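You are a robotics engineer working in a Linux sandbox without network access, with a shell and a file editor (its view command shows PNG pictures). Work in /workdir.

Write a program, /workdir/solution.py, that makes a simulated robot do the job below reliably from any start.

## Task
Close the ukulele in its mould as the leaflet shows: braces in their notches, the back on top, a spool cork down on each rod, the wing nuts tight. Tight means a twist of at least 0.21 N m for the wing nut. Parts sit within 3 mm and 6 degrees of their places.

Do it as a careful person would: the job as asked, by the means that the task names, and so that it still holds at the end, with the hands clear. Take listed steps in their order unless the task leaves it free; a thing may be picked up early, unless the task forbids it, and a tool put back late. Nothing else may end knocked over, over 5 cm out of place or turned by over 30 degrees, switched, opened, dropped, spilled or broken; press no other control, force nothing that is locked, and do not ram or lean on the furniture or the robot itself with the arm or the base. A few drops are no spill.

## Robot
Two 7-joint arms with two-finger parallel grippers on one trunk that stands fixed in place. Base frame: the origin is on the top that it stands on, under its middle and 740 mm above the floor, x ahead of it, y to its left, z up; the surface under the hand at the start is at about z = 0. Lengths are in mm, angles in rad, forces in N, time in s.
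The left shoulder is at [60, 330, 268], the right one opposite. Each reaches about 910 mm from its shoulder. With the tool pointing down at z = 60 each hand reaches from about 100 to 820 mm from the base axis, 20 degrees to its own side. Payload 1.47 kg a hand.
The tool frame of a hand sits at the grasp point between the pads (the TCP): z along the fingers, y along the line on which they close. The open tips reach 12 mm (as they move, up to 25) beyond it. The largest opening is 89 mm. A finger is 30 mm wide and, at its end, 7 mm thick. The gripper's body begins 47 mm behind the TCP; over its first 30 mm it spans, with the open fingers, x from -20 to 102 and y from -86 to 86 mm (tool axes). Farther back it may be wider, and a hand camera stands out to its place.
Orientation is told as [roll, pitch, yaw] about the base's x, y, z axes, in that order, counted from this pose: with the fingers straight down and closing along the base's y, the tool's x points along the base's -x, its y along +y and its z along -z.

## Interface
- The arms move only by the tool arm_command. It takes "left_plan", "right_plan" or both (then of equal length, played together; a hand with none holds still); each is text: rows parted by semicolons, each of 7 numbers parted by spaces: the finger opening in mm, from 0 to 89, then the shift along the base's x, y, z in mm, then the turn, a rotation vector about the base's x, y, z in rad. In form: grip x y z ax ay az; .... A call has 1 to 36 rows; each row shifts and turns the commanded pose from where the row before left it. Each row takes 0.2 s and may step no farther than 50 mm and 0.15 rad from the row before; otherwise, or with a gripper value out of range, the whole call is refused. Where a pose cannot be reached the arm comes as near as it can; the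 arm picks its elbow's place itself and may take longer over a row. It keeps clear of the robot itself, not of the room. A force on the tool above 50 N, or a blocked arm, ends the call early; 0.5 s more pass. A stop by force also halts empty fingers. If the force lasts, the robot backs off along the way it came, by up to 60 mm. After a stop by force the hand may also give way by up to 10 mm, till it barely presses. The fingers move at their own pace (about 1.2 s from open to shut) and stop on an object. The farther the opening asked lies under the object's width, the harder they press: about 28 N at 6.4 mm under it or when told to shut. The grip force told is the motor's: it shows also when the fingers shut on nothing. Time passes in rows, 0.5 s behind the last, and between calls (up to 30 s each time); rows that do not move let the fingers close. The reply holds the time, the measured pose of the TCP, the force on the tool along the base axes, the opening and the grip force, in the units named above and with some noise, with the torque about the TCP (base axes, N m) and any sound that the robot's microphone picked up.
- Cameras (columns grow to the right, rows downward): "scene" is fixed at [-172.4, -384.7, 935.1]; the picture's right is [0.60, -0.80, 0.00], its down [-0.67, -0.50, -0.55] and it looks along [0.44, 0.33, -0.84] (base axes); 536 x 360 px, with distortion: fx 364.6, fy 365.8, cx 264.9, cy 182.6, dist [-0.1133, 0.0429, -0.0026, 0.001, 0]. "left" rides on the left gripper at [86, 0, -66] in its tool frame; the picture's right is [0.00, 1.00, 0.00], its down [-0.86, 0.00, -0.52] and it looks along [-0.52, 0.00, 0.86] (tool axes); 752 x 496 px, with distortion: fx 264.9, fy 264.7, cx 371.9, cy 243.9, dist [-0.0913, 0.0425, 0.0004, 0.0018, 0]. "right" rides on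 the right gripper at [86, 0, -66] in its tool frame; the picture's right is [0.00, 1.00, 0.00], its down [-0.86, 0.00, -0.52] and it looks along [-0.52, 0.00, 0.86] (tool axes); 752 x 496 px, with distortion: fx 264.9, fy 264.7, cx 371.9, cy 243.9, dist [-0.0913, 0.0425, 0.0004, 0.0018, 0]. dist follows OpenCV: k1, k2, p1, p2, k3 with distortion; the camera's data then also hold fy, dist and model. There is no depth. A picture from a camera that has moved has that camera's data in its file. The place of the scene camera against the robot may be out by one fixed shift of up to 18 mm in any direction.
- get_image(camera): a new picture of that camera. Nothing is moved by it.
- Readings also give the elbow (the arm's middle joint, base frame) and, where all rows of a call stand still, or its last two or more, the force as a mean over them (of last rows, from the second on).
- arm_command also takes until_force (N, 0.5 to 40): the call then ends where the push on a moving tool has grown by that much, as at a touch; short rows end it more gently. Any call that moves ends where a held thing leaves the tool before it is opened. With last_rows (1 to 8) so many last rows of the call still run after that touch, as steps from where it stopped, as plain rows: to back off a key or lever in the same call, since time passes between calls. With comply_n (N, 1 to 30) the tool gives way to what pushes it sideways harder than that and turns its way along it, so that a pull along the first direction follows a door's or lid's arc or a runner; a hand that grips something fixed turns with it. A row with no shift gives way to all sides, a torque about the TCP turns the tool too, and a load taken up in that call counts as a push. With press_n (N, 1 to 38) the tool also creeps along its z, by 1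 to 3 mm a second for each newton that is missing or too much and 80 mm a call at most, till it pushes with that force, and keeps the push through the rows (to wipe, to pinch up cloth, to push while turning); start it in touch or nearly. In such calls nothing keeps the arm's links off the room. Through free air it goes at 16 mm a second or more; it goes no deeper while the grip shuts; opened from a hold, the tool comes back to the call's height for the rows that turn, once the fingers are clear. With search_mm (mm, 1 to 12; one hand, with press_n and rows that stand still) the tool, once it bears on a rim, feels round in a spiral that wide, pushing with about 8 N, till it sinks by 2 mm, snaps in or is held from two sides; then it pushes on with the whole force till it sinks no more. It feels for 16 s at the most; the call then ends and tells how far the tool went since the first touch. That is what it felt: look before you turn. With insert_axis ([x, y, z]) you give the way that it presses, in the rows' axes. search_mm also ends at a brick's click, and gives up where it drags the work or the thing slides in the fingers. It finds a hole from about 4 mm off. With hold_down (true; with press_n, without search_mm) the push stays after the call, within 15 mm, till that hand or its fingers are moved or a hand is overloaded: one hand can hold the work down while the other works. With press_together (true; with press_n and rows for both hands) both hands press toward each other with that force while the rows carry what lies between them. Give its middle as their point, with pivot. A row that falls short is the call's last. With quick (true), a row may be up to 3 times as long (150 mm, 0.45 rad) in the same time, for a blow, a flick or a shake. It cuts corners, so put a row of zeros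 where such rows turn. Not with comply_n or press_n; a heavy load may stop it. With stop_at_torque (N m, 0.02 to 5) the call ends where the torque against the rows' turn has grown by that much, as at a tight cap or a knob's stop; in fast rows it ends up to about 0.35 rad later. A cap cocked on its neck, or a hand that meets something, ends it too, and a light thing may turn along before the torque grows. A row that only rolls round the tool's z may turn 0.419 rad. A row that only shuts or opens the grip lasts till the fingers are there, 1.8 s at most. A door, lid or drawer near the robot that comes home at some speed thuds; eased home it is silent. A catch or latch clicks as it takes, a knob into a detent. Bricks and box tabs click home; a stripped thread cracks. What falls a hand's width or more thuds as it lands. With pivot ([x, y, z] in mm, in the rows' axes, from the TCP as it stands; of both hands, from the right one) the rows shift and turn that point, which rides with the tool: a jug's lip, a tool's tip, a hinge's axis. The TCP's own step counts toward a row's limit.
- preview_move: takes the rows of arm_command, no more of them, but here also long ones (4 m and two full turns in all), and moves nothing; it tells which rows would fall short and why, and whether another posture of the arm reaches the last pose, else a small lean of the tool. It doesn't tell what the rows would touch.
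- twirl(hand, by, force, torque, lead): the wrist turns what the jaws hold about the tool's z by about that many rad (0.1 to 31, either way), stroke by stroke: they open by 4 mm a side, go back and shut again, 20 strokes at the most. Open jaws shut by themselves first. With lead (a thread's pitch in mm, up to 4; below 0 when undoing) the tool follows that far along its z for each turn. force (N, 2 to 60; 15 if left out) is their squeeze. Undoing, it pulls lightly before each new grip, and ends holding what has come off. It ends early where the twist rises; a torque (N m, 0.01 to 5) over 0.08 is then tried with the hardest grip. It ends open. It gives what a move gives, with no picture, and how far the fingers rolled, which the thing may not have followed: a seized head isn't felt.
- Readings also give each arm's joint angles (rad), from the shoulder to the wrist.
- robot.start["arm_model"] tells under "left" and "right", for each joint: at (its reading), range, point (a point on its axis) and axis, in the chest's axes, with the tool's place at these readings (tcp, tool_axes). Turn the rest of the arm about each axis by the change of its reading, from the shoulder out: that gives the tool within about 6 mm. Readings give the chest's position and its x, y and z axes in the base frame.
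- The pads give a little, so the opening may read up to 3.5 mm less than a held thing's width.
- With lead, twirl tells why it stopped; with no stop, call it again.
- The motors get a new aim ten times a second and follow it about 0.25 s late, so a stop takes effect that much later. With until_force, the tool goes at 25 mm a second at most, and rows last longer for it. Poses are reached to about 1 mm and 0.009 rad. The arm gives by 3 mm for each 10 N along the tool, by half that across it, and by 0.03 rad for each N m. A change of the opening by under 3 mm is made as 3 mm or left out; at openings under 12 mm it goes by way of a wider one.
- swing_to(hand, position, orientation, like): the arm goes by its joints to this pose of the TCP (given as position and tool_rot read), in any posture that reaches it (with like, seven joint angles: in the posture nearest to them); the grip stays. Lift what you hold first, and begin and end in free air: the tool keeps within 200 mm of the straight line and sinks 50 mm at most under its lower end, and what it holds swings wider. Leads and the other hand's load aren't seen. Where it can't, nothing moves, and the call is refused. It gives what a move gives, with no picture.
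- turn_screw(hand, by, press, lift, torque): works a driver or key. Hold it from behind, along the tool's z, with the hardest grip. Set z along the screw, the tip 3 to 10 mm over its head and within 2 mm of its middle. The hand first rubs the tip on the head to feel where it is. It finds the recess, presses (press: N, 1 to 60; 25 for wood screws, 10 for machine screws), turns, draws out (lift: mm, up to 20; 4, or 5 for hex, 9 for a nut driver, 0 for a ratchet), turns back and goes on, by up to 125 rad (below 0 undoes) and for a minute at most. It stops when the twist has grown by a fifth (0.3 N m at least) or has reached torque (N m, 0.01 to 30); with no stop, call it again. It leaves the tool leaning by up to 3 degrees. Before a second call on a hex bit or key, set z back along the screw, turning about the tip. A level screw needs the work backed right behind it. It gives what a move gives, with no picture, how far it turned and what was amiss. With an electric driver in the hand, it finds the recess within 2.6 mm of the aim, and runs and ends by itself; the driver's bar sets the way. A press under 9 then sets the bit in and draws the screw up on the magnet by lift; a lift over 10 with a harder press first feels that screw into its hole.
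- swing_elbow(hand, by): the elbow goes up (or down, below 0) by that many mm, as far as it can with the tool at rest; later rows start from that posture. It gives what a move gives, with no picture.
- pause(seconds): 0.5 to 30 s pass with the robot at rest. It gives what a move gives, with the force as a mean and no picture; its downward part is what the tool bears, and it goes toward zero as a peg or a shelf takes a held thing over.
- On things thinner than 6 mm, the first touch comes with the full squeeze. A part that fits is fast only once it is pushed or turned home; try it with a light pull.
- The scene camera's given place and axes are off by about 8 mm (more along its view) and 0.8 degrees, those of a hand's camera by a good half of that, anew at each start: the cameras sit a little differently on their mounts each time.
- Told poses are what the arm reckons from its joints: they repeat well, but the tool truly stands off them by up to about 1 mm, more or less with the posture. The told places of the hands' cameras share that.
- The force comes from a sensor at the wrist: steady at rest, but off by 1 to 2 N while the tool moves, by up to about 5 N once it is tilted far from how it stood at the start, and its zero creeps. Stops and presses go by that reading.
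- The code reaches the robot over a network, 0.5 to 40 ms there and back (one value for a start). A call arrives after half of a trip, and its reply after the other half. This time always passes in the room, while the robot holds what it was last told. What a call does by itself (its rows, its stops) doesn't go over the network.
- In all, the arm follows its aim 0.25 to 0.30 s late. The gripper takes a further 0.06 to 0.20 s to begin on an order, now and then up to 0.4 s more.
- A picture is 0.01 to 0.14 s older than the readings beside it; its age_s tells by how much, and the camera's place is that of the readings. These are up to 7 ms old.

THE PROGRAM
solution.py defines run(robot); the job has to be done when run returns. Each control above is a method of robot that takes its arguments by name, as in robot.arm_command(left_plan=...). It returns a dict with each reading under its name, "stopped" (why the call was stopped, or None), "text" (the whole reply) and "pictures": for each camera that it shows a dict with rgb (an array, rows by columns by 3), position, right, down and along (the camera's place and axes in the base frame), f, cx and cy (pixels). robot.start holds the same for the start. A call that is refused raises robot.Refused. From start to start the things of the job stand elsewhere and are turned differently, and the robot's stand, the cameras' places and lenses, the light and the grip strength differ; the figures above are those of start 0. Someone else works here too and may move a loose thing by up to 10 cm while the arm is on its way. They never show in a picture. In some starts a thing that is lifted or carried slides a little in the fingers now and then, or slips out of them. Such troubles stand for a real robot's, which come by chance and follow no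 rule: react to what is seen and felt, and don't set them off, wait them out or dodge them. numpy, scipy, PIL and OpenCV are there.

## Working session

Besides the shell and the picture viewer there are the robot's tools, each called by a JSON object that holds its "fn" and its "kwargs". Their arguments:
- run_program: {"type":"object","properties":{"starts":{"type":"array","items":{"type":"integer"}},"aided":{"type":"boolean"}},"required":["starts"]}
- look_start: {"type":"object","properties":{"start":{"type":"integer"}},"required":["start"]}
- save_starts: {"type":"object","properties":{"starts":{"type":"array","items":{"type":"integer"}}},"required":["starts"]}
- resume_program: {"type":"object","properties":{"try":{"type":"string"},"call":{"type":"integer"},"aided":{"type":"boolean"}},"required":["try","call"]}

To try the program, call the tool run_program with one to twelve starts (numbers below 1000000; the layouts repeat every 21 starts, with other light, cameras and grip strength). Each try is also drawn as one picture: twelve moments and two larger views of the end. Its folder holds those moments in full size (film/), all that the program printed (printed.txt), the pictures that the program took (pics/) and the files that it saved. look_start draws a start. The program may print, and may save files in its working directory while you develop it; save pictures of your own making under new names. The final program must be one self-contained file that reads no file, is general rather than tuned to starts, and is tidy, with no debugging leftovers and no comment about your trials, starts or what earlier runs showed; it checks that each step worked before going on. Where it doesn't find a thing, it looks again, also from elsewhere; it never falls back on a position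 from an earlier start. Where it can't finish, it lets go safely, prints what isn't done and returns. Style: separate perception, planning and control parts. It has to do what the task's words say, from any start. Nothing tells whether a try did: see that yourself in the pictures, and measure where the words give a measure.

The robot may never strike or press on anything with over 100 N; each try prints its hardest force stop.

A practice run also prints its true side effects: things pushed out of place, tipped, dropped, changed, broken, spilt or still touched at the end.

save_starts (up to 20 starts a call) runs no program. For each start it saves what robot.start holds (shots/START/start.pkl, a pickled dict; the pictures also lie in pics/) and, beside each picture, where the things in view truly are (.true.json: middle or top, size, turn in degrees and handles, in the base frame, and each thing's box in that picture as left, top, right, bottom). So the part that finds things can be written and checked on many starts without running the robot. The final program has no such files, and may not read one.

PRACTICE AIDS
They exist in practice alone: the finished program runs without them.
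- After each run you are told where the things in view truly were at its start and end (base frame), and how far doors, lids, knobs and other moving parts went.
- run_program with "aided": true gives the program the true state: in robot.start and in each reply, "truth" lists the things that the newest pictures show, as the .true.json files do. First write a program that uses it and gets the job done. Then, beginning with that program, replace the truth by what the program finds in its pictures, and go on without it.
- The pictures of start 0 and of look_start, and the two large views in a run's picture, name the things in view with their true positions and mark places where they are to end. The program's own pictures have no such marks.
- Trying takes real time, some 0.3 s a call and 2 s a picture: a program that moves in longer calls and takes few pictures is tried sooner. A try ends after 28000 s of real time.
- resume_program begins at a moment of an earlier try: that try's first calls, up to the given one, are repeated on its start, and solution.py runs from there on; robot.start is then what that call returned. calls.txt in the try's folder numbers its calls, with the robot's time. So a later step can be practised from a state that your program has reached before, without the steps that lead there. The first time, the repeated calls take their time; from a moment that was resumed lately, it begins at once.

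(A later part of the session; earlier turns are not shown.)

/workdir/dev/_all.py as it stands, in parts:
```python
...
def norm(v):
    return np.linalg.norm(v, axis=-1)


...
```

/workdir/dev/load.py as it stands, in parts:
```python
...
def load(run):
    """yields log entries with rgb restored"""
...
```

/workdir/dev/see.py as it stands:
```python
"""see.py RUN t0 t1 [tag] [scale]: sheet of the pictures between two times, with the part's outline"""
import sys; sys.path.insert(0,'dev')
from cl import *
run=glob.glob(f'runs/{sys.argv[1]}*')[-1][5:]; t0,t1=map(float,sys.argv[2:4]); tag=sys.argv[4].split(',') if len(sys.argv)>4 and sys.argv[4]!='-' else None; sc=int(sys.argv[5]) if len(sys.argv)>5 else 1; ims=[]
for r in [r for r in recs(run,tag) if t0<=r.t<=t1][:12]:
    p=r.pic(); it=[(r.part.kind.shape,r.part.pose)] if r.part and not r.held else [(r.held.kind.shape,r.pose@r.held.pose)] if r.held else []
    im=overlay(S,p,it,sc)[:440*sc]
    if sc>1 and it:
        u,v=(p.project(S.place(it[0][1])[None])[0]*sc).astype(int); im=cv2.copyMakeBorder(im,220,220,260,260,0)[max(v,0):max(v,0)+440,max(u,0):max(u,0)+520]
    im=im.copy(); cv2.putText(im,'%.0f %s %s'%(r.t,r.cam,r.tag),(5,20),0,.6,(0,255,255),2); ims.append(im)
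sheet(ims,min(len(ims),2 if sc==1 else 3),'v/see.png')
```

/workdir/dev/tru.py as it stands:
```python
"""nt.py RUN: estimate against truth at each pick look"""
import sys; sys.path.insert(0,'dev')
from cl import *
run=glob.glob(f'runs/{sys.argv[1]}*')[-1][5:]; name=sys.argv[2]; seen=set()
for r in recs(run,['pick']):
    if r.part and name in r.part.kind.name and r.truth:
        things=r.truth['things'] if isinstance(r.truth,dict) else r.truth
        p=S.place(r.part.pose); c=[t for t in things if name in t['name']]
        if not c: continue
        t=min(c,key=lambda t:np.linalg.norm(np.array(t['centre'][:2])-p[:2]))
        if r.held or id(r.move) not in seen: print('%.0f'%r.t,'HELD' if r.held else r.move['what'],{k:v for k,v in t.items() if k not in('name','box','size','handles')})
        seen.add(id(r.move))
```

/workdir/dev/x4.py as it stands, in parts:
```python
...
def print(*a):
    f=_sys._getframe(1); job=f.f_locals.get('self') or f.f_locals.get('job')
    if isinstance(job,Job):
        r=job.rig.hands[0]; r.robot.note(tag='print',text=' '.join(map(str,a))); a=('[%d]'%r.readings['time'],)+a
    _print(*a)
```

```bash
cd /workdir && export OMP_NUM_THREADS=1 OPENBLAS_NUM_THREADS=1; cat > dev/gr.py <<'E'
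"""gr.py PATTERN: each nut move with its grasp and outcome"""
import sys,pickle,glob,numpy as np
np.set_printoptions(precision=1,suppress=True,linewidth=200)
for f in sorted(glob.glob(f'runs/{sys.argv[1]}*/log.pkl')):
    L=pickle.load(open(f,'rb')); t=0; cur=None; out=[]
    for name,kw,r,_ in L:
        t=r.get('time',t)
        if name=='note' and kw['tag']=='move':
            cur=None
            if 'nut' in kw['what']:
                G=kw['grasp']; R=kw['reach']; cur=dict(t=t,what=kw['what'],y=G[:3,1],pitch=np.degrees(np.arcsin(R[2,0])),o=None,msg='',tilt=None); out.append(cur)
        elif cur and name=='note' and kw['tag']=='print': cur['msg']+=kw['text'][13:45]
        elif cur and name=='arm_command' and cur['o'] is None:
            h='left' if 'left_plan' in kw else 'right'
            if kw[h+'_plan'].startswith('0.0'): cur['o']=r[h+'_opening']
        elif cur and name=='get_image' and cur['tilt'] is None and r.get('truth'):
            th=r['truth']['things'] if isinstance(r['truth'],dict) else r['truth']; p=np.array(cur['what'].split('[')[1].split(']')[0].split(),float)
            c=[x for x in th if 'nut' in x['name']]
            if c: x=min(c,key=lambda x:np.linalg.norm(np.array(x['centre'][:2])-p)); cur['tilt']=x['tilt'],x['foot_top_z']
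    print(f)
    for c in out:
        if ('carry' in c['what'] or c['msg']) and not (c['tilt'] and c['tilt'][0]==121 and not c['msg']): print(' %.0f %s y%s pitch %.0f o=%s %s %s'%(c['t'],c['what'][5:],c['y'],c['pitch'],c['o'],c['tilt'],c['msg']))
E
python3 dev/gr.py 017
```

```text
runs/017_start43/log.pkl
runs/017_start44/log.pkl
 436 nut0 [318 300] r c1.2 seat y[0. 1. 0.] pitch 0 o=2.9 (0, [0.0, 17.0])  the wing nut has slipped out
 594 nut1 [ 574 -318] r c11.7 carry y[ 1.  -0.   0.2] pitch 0 o=33.1 (90, [0.0, 14.0])  the wing nut has slipped out
 757 nut1 [ 346 -252] l c10.8 carry y[-0. -0.  1.] pitch -9 o=16.8 (90, [0.0, 14.0]) 
 791 nut1 [415 315] l c5.7 stand y[-1.  0. -0.] pitch -0 o=12.7 (90, [-5.0, 18.0])  the fingers missed the wing nut
 954 nut1 [ 325 -118] l c14.1 carry y[ 1.   0.  -0.2] pitch 46 o=8.8 (90, [0.0, 14.0])  the fingers missed the wing nut
 972 nut1 [475 -42] r c14.3 carry y[ 0.9 -0.   0.3] pitch 9 o=32.4 (90, [0.0, 14.0]) 
 998 nut1 [ 389 -210] r c5.9 stand y[-1.  0. -0.] pitch 0 o=12.7 (90, [-5.0, 18.0])  the fingers missed the wing nut
 1365 nut0 [ 278 -190] l c1.4 seat y[-0. -1.  0.] pitch 0 o=None (121, [-5.0, 16.0])  wing nut gets into its place wing nut, wing nut
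runs/017_start45/log.pkl
 577 nut0 [407 310] l c0.5 seat y[-0. -1.  0.] pitch 0 o=2.9 (0, [0.0, 17.0])  the wing nut is not between the
 744 nut0 [ 567 -280] r c1.1 seat y[0. 1. 0.] pitch 0 o=2.9 (0, [0.0, 17.0])  the wing nut is not between the
 882 nut1 [ 466 -268] r c10.9 carry y[ 1. -0.  0.] pitch -9 o=32.8 (90, [0.0, 14.0]) 
 909 nut1 [ 346 -208] l c6.1 stand y[-1.  0. -0.] pitch -0 o=14.0 (90, [-5.0, 18.0])  the fingers missed the wing nut
 1238 nut0 [317 300] r c1.4 seat y[0. 1. 0.] pitch 0 o=None (121, [-5.0, 16.0])  wing nut gets into its place wing nut, wing nut
runs/017_start46/log.pkl
runs/017_start47/log.pkl
 890 nut1 [217  71] r c9.7 carry y[ 1. -0.  0.] pitch 0 o=32.8 (90, [0.0, 14.0]) 
 945 nut0 [309 611] l c0.8 seat y[-0. -1.  0.] pitch 0 o=None (0, [0.0, 17.0])  something is in the way at the 
 958 nut0 [310 614] l c2.2 seat y[0. 1. 0.] pitch -0 o=None (0, [0.0, 17.0])  something is in the way at the 
 966 nut0 [310 613] l c2.9 seat y[-0. -1.  0.] pitch -0 o=None (0, [0.0, 17.0])  something is in the way at the 
 988 nut0 [311 612] l c1.0 seat y[-0. -1.  0.] pitch 0 o=None (0, [0.0, 17.0])  something is in the way at the 
 999 nut0 [309 612] l c4.7 seat y[0. 1. 0.] pitch 0 o=None (0, [0.0, 17.0])  something is in the way at the 
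 1014 nut0 [309 612] l c4.7 seat y[-0. -1.  0.] pitch -0 o=None (0, [0.0, 17.0])  something is in the way at the 
 1022 nut0 [309 612] l c6.7 seat y[0. 1. 0.] pitch -0 o=None (0, [0.0, 17.0])  something is in the way at the 
 1032 nut0 [311 613] l c6.8 seat y[-0. -1.  0.] pitch 0 o=None (0, [0.0, 17.0])  something is in the way at the 
 1043 nut0 [309 612] l c7.7 seat y[0. 1. 0.] pitch 0 o=None (0, [0.0, 17.0])  something is in the way at the 
 1060 nut0 [309 612] l c2.7 seat y[-0. -1.  0.] pitch -0 o=None (0, [0.0, 17.0])  something is in the way at the 
 1068 nut0 [309 612] l c4.7 seat y[0. 1. 0.] pitch 0 o=None (0, [0.0, 17.0])  something is in the way at the 
 1079 nut0 [309 613] l c4.9 seat y[-0. -1.  0.] pitch 0 o=None (0, [0.0, 17.0])  wing nut gets into its place wing nut, wing nut
runs/017_start48/log.pkl
runs/017_start49/log.pkl
 889 nut1 [111  -9] r c11.7 carry y[ 1.  -0.   0.2] pitch -17 o=10.4 (90, [0.0, 14.0])  the wing nut has slipped out
 917 nut1 [492  52] l c12.5 carry y[-0.3 -0.   0.9] pitch 0 o=16.8 (90, [0.0, 14.0]) 
 954 nut1 [400 307] l c6.4 stand y[-1.  0. -0.] pitch -0 o=12.8 (90, [-5.0, 18.0])  the fingers missed the wing nut
 1110 nut1 [71 -7] l c14.2 carry y[-1.   0.  -0.2] pitch -29 o=None (90, [-5.0, 18.0]) 
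 1117 nut1 [ 71 -10] l c14.7 carry y[-0.9  0.  -0.3] pitch -29 o=12.8 (90, [-5.0, 18.0]) 
 1145 nut0 [345 317] l c1.6 seat y[-0. -1.  0.] pitch -0 o=2.8 (0, [0.0, 17.0]) s closed and clamped.
runs/017_start50/log.pkl
 448 nut0 [358 310] l c0.8 seat y[-0. -1.  0.] pitch 0 o=2.8 (0, [0.0, 17.0])  the wing nut has slipped out
 633 nut0 [358 310] l c0.7 seat y[0. 1. 0.] pitch 0 o=2.8 (0, [0.0, 17.0])  the wing nut has slipped out
 732 nut1 [482 334] l c5.6 stand y[-1.  0. -0.] pitch -0 o=32.8 (121, [-5.0, 16.0])  the wing nut has slipped out
 841 nut1 [344 267] l c5.9 stand y[-1.  0. -0.] pitch -0 o=32.8 (121, [-5.0, 16.0])  the wing nut has slipped out
 1042 nut1 [314 297] r c5.8 stand y[-1.  0. -0.] pitch -0 o=32.8 (121, [-5.0, 16.0])  wing nut gets into its place wing nut, wing nut, wing nut, w
runs/017_start51/log.pkl
 1138 nut1 [ 261 -121] r c12.3 carry y[-0.8  0.  -0.6] pitch 9 o=15.2 (90, [0.0, 14.0]) 
 1164 nut1 [ 449 -211] r c7.5 stand y[-1.  0. -0.] pitch -0 o=12.7 (90, [-5.0, 18.0])  the fingers missed the wing nut
 1199 nut0 [ 452 -224] r c1.7 seat y[-0. -1.  0.] pitch 0 o=2.8 (0, [0.0, 17.0]) s closed and clamped.
runs/017_start52/log.pkl
 569 nut0 [308 410] l c1.6 seat y[-0. -1.  0.] pitch 0 o=2.9 (0, [0.0, 17.0])  the wing nut is not between the
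 859 nut1 [ 160 -142] l c9.4 carry y[ 1. -0.  0.] pitch -0 o=32.6 (90, [0.0, 14.0]) 
 894 nut1 [399 412] l c5.6 stand y[-1.  0. -0.] pitch -0 o=9.6 (90, [-5.0, 18.0])  the fingers missed the wing nut
 907 nut1 [402 410] l c5.6 stand y[-1.  0. -0.] pitch -0 o=9.6 (90, [-5.0, 18.0])  the fingers missed the wing nut
 921 nut1 [405 406] l c5.6 stand y[-1.  0. -0.] pitch -0 o=16.3 (90, [-5.0, 18.0])  the fingers missed the wing nut
 935 nut1 [409 396] l c5.7 stand y[-1.  0. -0.] pitch -0 o=20.8 (90, [-5.0, 18.0])  the fingers missed the wing nut
 950 nut1 [408 389] l c6.4 stand y[-1.  0. -0.] pitch -0 o=21.1 (90, [-5.0, 18.0])  the fingers missed the wing nut
 1134 nut0 [388 440] l c0.6 seat y[0. 1. 0.] pitch 0 o=None (121, [-5.0, 16.0])  wing nut gets into its place wing nut, wing nut
```

```bash
cd /workdir && export OMP_NUM_THREADS=1 OPENBLAS_NUM_THREADS=1
python3 dev/lg.py 017_start47 925 975 | cut -c1-190; echo; python3 dev/lg.py 017_start47 190 213 | cut -c1-190; python3 dev/see.py 017_start47 940 965 pick 1
```

```text
926.1 l arm 4 g0 d[ 0.  0. 90.] a0.00  -> [329.7  85.2 115.4] y0.68 o32.4 F[ 0.7  0.5 -0.5] Tz0.00 
   look pick 569
928.5 l swi  -> [459.2 268.9 239.3] y1.25 o32.4 F[ 0.5  0.5 -0.4] Tz-0.03 
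931.7 l swi  -> [303.9 614.3 119.9] y2.62 o32.4 F[ 0.9  0.7 -0.6] Tz-0.14 
932.8 l arm 3 g0 d[  0.   -0.  -60.5] a0.00  -> [303.7 613.8  59.4] y2.62 o32.4 F[ 0.8  0.7 -1. ] Tz-0.13 
936.5 l arm 16 g0 d[  0.   0. -36.] a0.00 until=2.5 -> [303.9 613.9  29.5] y2.62 o12.8 F[ 0.8  0.7 -0.6] Tz-0.13  the force on the tool changed by as much as was asked; the 
937.9 l arm 1 g47 d[0. 0. 0.] a0.00  -> [303.9 613.9  29.5] y2.62 o46.8 F[ 0.9  0.8 -0.5] Tz-0.14 
939.5 l arm 4 g47 d[ 0.   0.  90.3] a0.00  -> [303.7 614.2 119.9] y2.62 o46.8 F[ 0.9  0.7 -0.7] Tz-0.14 
940 snap21 wing nut0 [309 611] l c1.2 seat
941.1 l arm 1 g22 d[0. 0. 0.] a0.00  -> [303.8 614.2 119.8] y2.62 o21.6 F[ 1.   0.7 -0.6] Tz-0.14 
945.0 l swi  -> [309.6 611.1 125.9] y-2.10 o21.6 F[ 0.6  0.5 -0.6] Tz0.00 
   look pick 578
945 snap22 wing nut0 [309 611] l c0.8 seat
946.5 l swi  -> [308.8 610.4 125.7] y-1.92 o21.6 F[ 0.4  0.6 -0.5] Tz0.00 
   look pick 580
947.6 l arm 2 g22 d[  0.1   0.3 -48.5] a0.08  -> [309.1 610.4  77. ] y-1.84 o21.6 F[ 0.5  0.4 -0.6] Tz0.00 
   look pick 582
950.2 l arm 9 g22 d[  0.3  -0.  -42. ] a0.03 until=4 -> [309.1 610.2  42.1] y-1.82 o22.0 F[0.9 0.5 0.2] Tz0.00  the force on the tool changed by as much as was asked; the 
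950   !! Trying again: something is in the way at the wing nut
953.3 l arm 7 g22 d[ 0.1 -1.1 60. ] a-0.00 until=15 -> [309.4 609.8 102.8] y-1.82 o21.6 F[ 0.6  0.4 -0.5] Tz-0.01 
953 snap23 wing nut0 [309 611] l c1.4 seat
957.8 l swi  -> [309.1 611.1 125.4] y1.32 o21.6 F[ 0.4  0.6 -0.7] Tz0.00 
   look pick 586
958 snap24 wing nut0 [310 614] l c2.2 seat
959.4 l swi  -> [310.4 613.5 125.5] y1.18 o21.6 F[ 0.4  0.6 -0.5] Tz0.00 
   look pick 588
960.5 l arm 2 g22 d[  0.5  -0.2 -48.5] a-0.12  -> [310.1 613.6  77.3] y1.05 o21.6 F[ 0.8  0.5 -0.6] Tz0.00 
   look pick 590
963.0 l arm 9 g22 d[  0.   -0.5 -42. ] a0.04 until=4 -> [311.  613.2  42.5] y1.10 o22.0 F[0.5 0.7 0.7] Tz0.00  the force on the tool changed by as much as was asked; the 
963   !! Trying again: something is in the way at the wing nut
966.0 l arm 6 g22 d[ 0.6  0.3 59.9] a0.00 until=15 -> [311.2 612.1 102.9] y1.10 o21.6 F[ 0.4  0.7 -0.5] Tz0.00 
966 snap25 wing nut0 [310 613] l c2.9 seat
970.5 l swi  -> [310.9 612.9 125.4] y-2.05 o21.6 F[ 0.7  0.7 -0.7] Tz0.00 
   look pick 594
971.6 l arm 2 g22 d[ -1.9  -1.5 -48.5] a0.08  -> [308.9 611.2  77. ] y-1.97 o21.6 F[ 0.4  0.4 -0.8] Tz0.01 
   look pick 596
974.2 l arm 9 g22 d[  0.5  -0.1 -42. ] a0.04 until=4 -> [309.1 611.1  42.5] y-1.94 o22.0 F[ 0.6  0.8 -0.5] Tz0.01  the force on the tool changed by as much as was asked; the 
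974   !! Trying again: something is in the way at the wing nut

190.7 l arm 4 g24 d[ 0.9  0.3 90.6] a0.00  -> [357.7 362.9 173.7] y-3.14 o24.0 F[0.2 0.6 0.2] Tz0.00 
   look insert 98
191 snap2 middle brace0 [312 162] l c5.1 seat
193.0 l swi  -> [359.1 210.2 170.1] y1.66 o24.0 F[-0.2  0.4 -0.3] Tz0.00 
195.4 l swi  -> [299.6 164.6 117.6] y-0.09 o24.0 F[-0.3  0.8 -0.2] Tz0.01 
   look pick 101
196.4 l arm 2 g24 d[ -0.2  -2.  -48.8] a0.00  -> [299.6 162.6  69.7] y-0.08 o24.0 F[-0.6  0.5 -0.3] Tz0.00 
   look pick 103
199.2 l arm 9 g24 d[ -0.2  -0.7 -43. ] a-0.00 until=4 -> [299.8 161.1  31.6] y-0.09 o24.0 F[-0.4  0.4  0.7] Tz0.01  the force on the tool changed by as much as was asked; the 
199   !! Trying again: something is in the way at the middle brace
202.8 l arm 8 g24 d[ 0.4 -0.7 74.9] a0.00 until=15 -> [300.2 161.  107.2] y-0.09 o24.0 F[-0.2  0.4 -0.1] Tz0.00 
203 snap3 middle brace0 [312 162] l c4.0 seat
207.3 l swi  -> [299.6 161.4 116.3] y3.05 o24.0 F[-0.2  0.7 -0.3] Tz0.00 
   look pick 107
208.4 l arm 2 g24 d[ -1.5   1.9 -48. ] a-0.00  -> [298.1 164.3  68.4] y3.05 o24.0 F[-0.4  0.8 -0.6] Tz0.00 
   look pick 109
211.1 l arm 9 g24 d[ -0.4  -0.2 -41.8] a0.00 until=4 -> [297.8 163.3  33.5] y3.05 o24.0 F[-0.6  0.3  1. ] Tz0.01  the force on the tool changed by as much as was asked; the 
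211   !! Trying again: something is in the way at the middle brace
```

View /workdir/v/see.png

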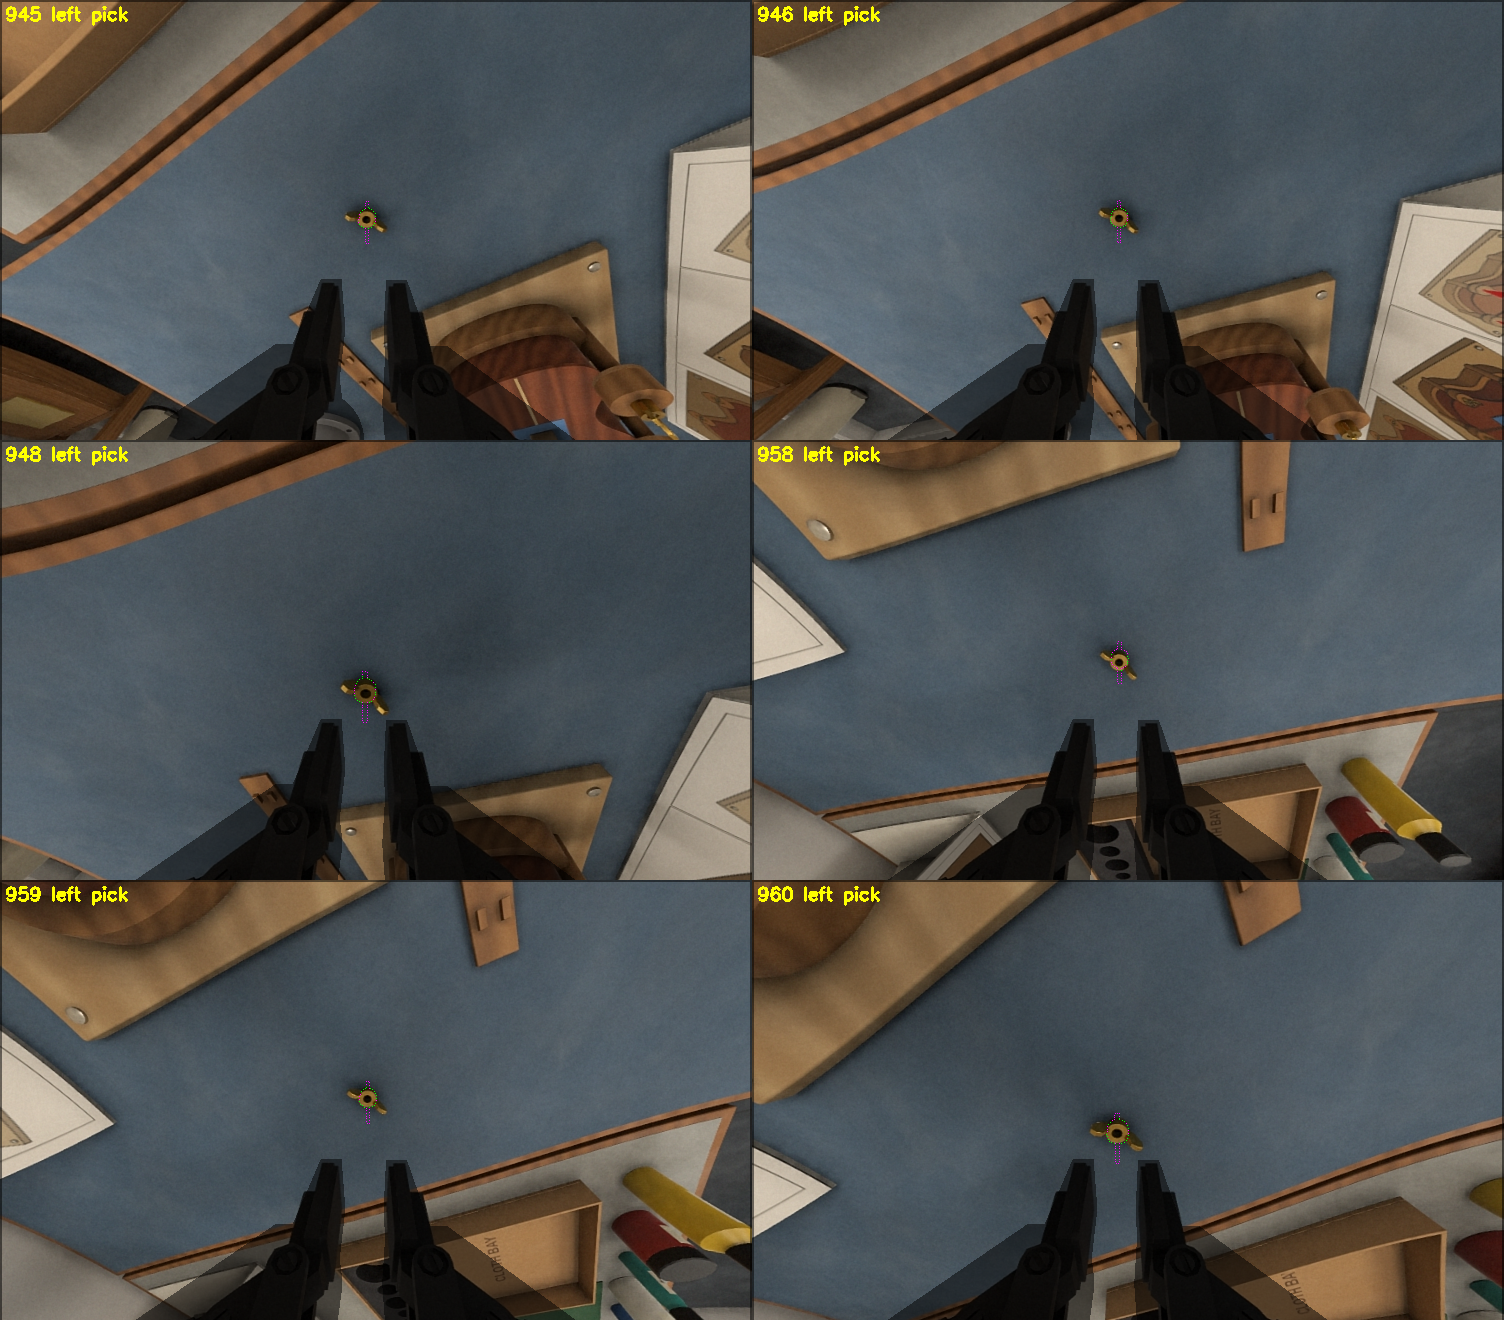

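```bash
cd /workdir && export OMP_NUM_THREADS=1 OPENBLAS_NUM_THREADS=1; python3 dev/lg.py 017_start45 585 720 | cut -c1-150 | grep -v "arm 1 g42" | tail -62; python3 dev/see.py 017_start52 890 962 pick 3
```

```text
603.0 l arm 1 g0 d[0.  0.  3.7] a0.00  -> [266.9 -15.  132.1] y1.04 o2.9 F[ 1.7 -2.7 -5.2] Tz-0.01 
603.8 l arm 1 g0 d[ 0.  0. -3.] a0.00  -> [266.9 -15.1 132. ] y1.04 o2.9 F[0.  0.4 0.8] Tz-0.04 
607.6 l arm 9 g42 d[ -0.1  -0.1 -12.1] a3.14  -> [267.1 -14.9 119.9] y-2.10 o42.1 F[-0.2  0.5  1.1] Tz0.00 
609.2 l arm 1 g0 d[0. 0. 0.] a0.00  -> [267.2 -15.  120. ] y-2.10 o13.5 F[-0.5  0.4  1.3] Tz-0.01 
611.4 l arm 8 g0 d[ 0.   0.  -0.5] a-3.14 stop_=0.12 -> [266.9 -15.4 119.5] y1.04 o13.5 F[ 0. -2.  1.] Tz0.02 
615.1 l arm 9 g42 d[0.3 0.1 0.5] a3.14  -> [266.8 -14.6 119.5] y-2.09 o41.6 F[-0.3  0.8  0.8] Tz-0.02 
617.3 l arm 1 g0 d[0. 0. 0.] a0.00  -> [267.3 -14.6 119.6] y-2.10 o13.5 F[3.  1.6 1. ] Tz-0.03 
619.9 l arm 8 g0 d[ 0.   0.  -0.5] a-3.14 stop_=0.12 -> [266.7 -15.7 119.2] y1.05 o13.5 F[ 3.1 -2.3  1. ] Tz0.03 
623.8 l arm 9 g42 d[0.1 0.1 0.5] a3.14  -> [266.1 -15.4 120.5] y-2.10 o41.6 F[0.  0.4 0.8] Tz0.00 
625.4 l arm 1 g0 d[0. 0. 0.] a0.00  -> [266.6 -15.7 120.3] y-2.09 o13.5 F[ 1.8 -0.7  0.9] Tz0.00 
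627.6 l arm 8 g0 d[ 0.   0.  -0.5] a-3.14 stop_=0.12 -> [267.1 -15.  119.9] y1.05 o13.5 F[2.3 2.9 1.3] Tz0.04 
631.3 l arm 9 g42 d[-0.  -0.1  0.5] a3.14  -> [266.3 -14.8 120.1] y-2.10 o41.6 F[-0.3  0.5  0.7] Tz-0.01 
632.7 l arm 1 g0 d[0. 0. 0.] a0.00  -> [266.9 -15.  120.3] y-2.09 o13.5 F[ 1.9 -0.7  0.7] Tz0.00 
634.9 l arm 8 g0 d[ 0.   0.  -0.5] a-3.14 stop_=0.12 -> [267.1 -14.9 119.8] y1.05 o13.5 F[ 3.2 -0.1  0.9] Tz0.02 
638.6 l arm 9 g42 d[0.1 0.2 0.5] a3.14  -> [266.1 -14.9 120.6] y-2.09 o41.6 F[-0.2  0.3  1.1] Tz0.00 
640.0 l arm 1 g0 d[0. 0. 0.] a0.00  -> [266.8 -15.2 120.7] y-2.09 o13.5 F[ 2.  -1.1  1.1] Tz0.00 
642.2 l arm 8 g0 d[ 0.   0.  -0.5] a-3.14 stop_=0.12 -> [267.1 -14.8 120.2] y1.05 o13.5 F[ 3.1 -0.2  1. ] Tz0.04 
645.9 l arm 9 g42 d[0.  0.1 0.5] a3.14  -> [266.2 -15.1 121.1] y-2.09 o41.6 F[-0.1  0.5  1.1] Tz0.00 
647.3 l arm 1 g0 d[0. 0. 0.] a0.00  -> [266.5 -15.5 121.2] y-2.09 o13.5 F[ 1.4 -1.1  0.9] Tz0.00 
649.5 l arm 8 g0 d[ 0.   0.  -0.5] a-3.14 stop_=0.12 -> [267.3 -14.4 120.6] y1.05 o13.5 F[1.9 2.4 4.2] Tz0.03 
653.4 l arm 9 g42 d[-0.   0.1  0.5] a3.14  -> [266.3 -14.8 120.6] y-2.09 o41.6 F[-0.5  0.5  0.8] Tz-0.01 
655.0 l arm 1 g0 d[0. 0. 0.] a0.00  -> [266.8 -15.1 121.1] y-2.09 o13.5 F[2.4 0.  0.8] Tz-0.01 
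657.2 l arm 8 g0 d[ 0.   0.  -0.5] a-3.14 stop_=0.12 -> [266.9 -15.  120.6] y1.04 o13.5 F[2.1 1.3 2.8] Tz0.00 
660.8 l arm 9 g42 d[-0.  -0.   0.5] a3.14  -> [266.2 -15.  120.6] y-2.10 o41.6 F[-0.2  0.6  1. ] Tz0.00 
662.2 l arm 1 g0 d[0. 0. 0.] a0.00  -> [266.7 -15.4 120.6] y-2.09 o13.5 F[ 1.9 -0.7  1.2] Tz0.01 
664.4 l arm 8 g0 d[ 0.   0.  -0.5] a-3.14 stop_=0.12 -> [267.  -14.7 120.2] y1.04 o13.5 F[2.6 0.3 0.9] Tz0.00 
667.9 l arm 9 g42 d[-0.  -0.   0.5] a3.14  -> [266.2 -15.1 120.9] y-2.09 o41.6 F[-0.3  0.6  0.7] Tz0.00 
669.3 l arm 1 g0 d[0. 0. 0.] a0.00  -> [266.7 -15.3 121. ] y-2.09 o13.5 F[ 1.6 -0.5  0.9] Tz0.02 
671.5 l arm 8 g0 d[ 0.   0.  -0.5] a-3.14 stop_=0.12 -> [267.1 -14.6 120.4] y1.04 o13.5 F[3.1 0.  1.1] Tz0.01 
675.2 l arm 9 g42 d[0.  0.  0.5] a3.14  -> [266.2 -15.  121.2] y-2.10 o41.6 F[-0.3  0.7  0.8] Tz-0.01 
676.8 l arm 1 g0 d[0. 0. 0.] a0.00  -> [266.6 -15.5 121.2] y-2.10 o13.5 F[ 2.1 -0.7  0.8] Tz-0.01 
679.1 l arm 8 g0 d[ 0.   0.  -0.5] a-3.14 stop_=0.12 -> [267.1 -14.8 120.8] y1.05 o13.5 F[2.3 1.3 1.1] Tz0.02 
682.8 l arm 9 g42 d[-0.  -0.1  0.5] a3.14  -> [266.1 -15.3 121.2] y-2.09 o41.6 F[0.  0.3 0.8] Tz-0.01 
684.2 l arm 1 g0 d[0. 0. 0.] a0.00  -> [266.4 -15.6 121.1] y-2.10 o13.5 F[ 1.4 -0.5  0.9] Tz0.01 
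686.4 l arm 8 g0 d[ 0.   0.  -0.5] a-3.14 stop_=0.12 -> [266.9 -15.3 120.8] y1.04 o13.5 F[2.  2.  1.3] Tz0.05 
690.1 l arm 9 g42 d[-0.1 -0.2  0.5] a3.14  -> [266.  -14.7 121.8] y-2.10 o41.6 F[-0.3  0.7  1.1] Tz0.00 
691.7 l arm 1 g0 d[0. 0. 0.] a0.00  -> [266.9 -15.3 123.4] y-2.09 o2.9 F[-0.1  1.   4.4] Tz0.02 
692   !! Trying again: the wing nut is not between the fingers
695.5 l arm 5 g42 d[-0.7 -0.  46.4] a0.00 until=15 -> [265.8 -15.6 167.7] y-2.09 o42.1 F[0.  0.5 1. ] Tz-0.02 
697.1 l swi  -> [266.1 -15.3 216. ] y-1.57 o42.1 F[0.2 0.6 0.9] Tz-0.01 
698.3 l arm 3 g42 d[  0.   0. -65.] a0.00  -> [266.  -15.5 151. ] y-1.57 o42.1 F[-0.2  0.5  1. ] Tz0.00 
700.7 l arm 9 g42 d[  0.   0. -31.] a0.00  -> [266.1 -15.3 120.2] y-1.57 o42.1 F[-0.1  0.5  0.9] Tz0.00 
702.0 l arm 1 g0 d[0. 0. 0.] a0.00  -> [266.7 -14.8 120.3] y-1.57 o12.7 F[ 3.1 -0.3  0.9] Tz-0.02 
703.0 l arm 8 g0 d[ 0.   0.  -0.5] a-3.14 stop_=0.12 -> [266.7 -14.9 120.3] y-1.81 o12.7 F[0.9 0.5 1.1] Tz-0.07  the torque grew by the amount asked; 
703.8 l arm 1 g0 d[ 0.  0. -0.] a-0.20  -> [266.8 -14.9 120.3] y-2.01 o12.7 F[-0.2  0.2  1. ] Tz0.16 
704.5 l arm 1 g0 d[ 0.  0. -0.] a-0.20  -> [266.8 -14.8 120.3] y-2.21 o13.5 F[0.  0.  0.9] Tz0.12 
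705.3 l arm 1 g0 d[ 0.  0. -0.] a-0.20  -> [266.9 -14.8 120.3] y-2.41 o13.5 F[0.2 0.3 1.1] Tz0.05 
706.1 l arm 1 g0 d[ 0.  0. -0.] a-0.20  -> [266.9 -14.8 120.2] y-2.62 o13.3 F[0.  0.6 1.3] Tz0.00 
706.9 l arm 1 g0 d[ 0.  0. -0.] a-0.20  -> [266.9 -14.8 120.2] y-2.81 o13.3 F[0.  0.6 1. ] Tz0.31 
707.6 l arm 1 g0 d[0. 0. 0.] a0.00  -> [266.9 -14.8 120.2] y-2.81 o13.3 F[ 0.3 -0.3  0.9] Tz0.16 
708.4 l arm 1 g0 d[0. 0. 0.] a0.00  -> [266.9 -14.8 120.2] y-2.81 o13.3 F[-0.1  0.4  1. ] Tz0.12 
709.2 l arm 1 g0 d[0. 0. 0.] a0.00  -> [266.9 -14.8 120.2] y-2.81 o13.3 F[-0.1  0.4  1.1] Tz0.07 
710.0 l arm 5 g0 d[ 0.   0.  -0.3] a-1.90 stop_=0.12 -> [266.8 -14.9 120.2] y-2.84 o13.5 F[-0.2  0.5  1.1] Tz-0.12  the torque grew by the amount aske
710.8 l arm 1 g0 d[ 0.  0. -0.] a-0.20  -> [266.9 -14.8 120.2] y-3.03 o12.7 F[-0.2 -0.3  1.1] Tz0.25 
711.5 l arm 1 g0 d[ 0.  0. -0.] a-0.17  -> [267.  -14.8 120.2] y3.10 o13.5 F[-0.1 -0.1  0.9] Tz0.58 
712.3 l arm 1 g0 d[0. 0. 0.] a0.00  -> [267.  -14.8 120.2] y3.10 o13.5 F[-0.7  0.1  1. ] Tz0.43 
713.1 l arm 1 g0 d[0. 0. 0.] a0.00  -> [267.  -14.8 120.2] y3.09 o13.5 F[0.3 0.4 1.1] Tz0.45 
713.9 l arm 1 g0 d[0. 0. 0.] a0.00  -> [267.  -14.8 120.2] y3.09 o13.5 F[-0.5  0.6  1.5] Tz0.31 
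716.7 l arm 4 g42 d[ 0.  0. 90.] a0.00  -> [267.3 -14.6 210.6] y3.08 o42.4 F[0.  0.2 0.9] Tz-0.02 
   look screw_on 429
717 snap16 wing nut1 [ 483 -164] r c9.8 stand
718.5 r arm 1 g47 d[0. 0. 0.] a0.00  -> [ 440.3 -330.1  398.3] y-3.14 o46.8 F[-0.1 -0.3 -0.3] Tz0.02 
```

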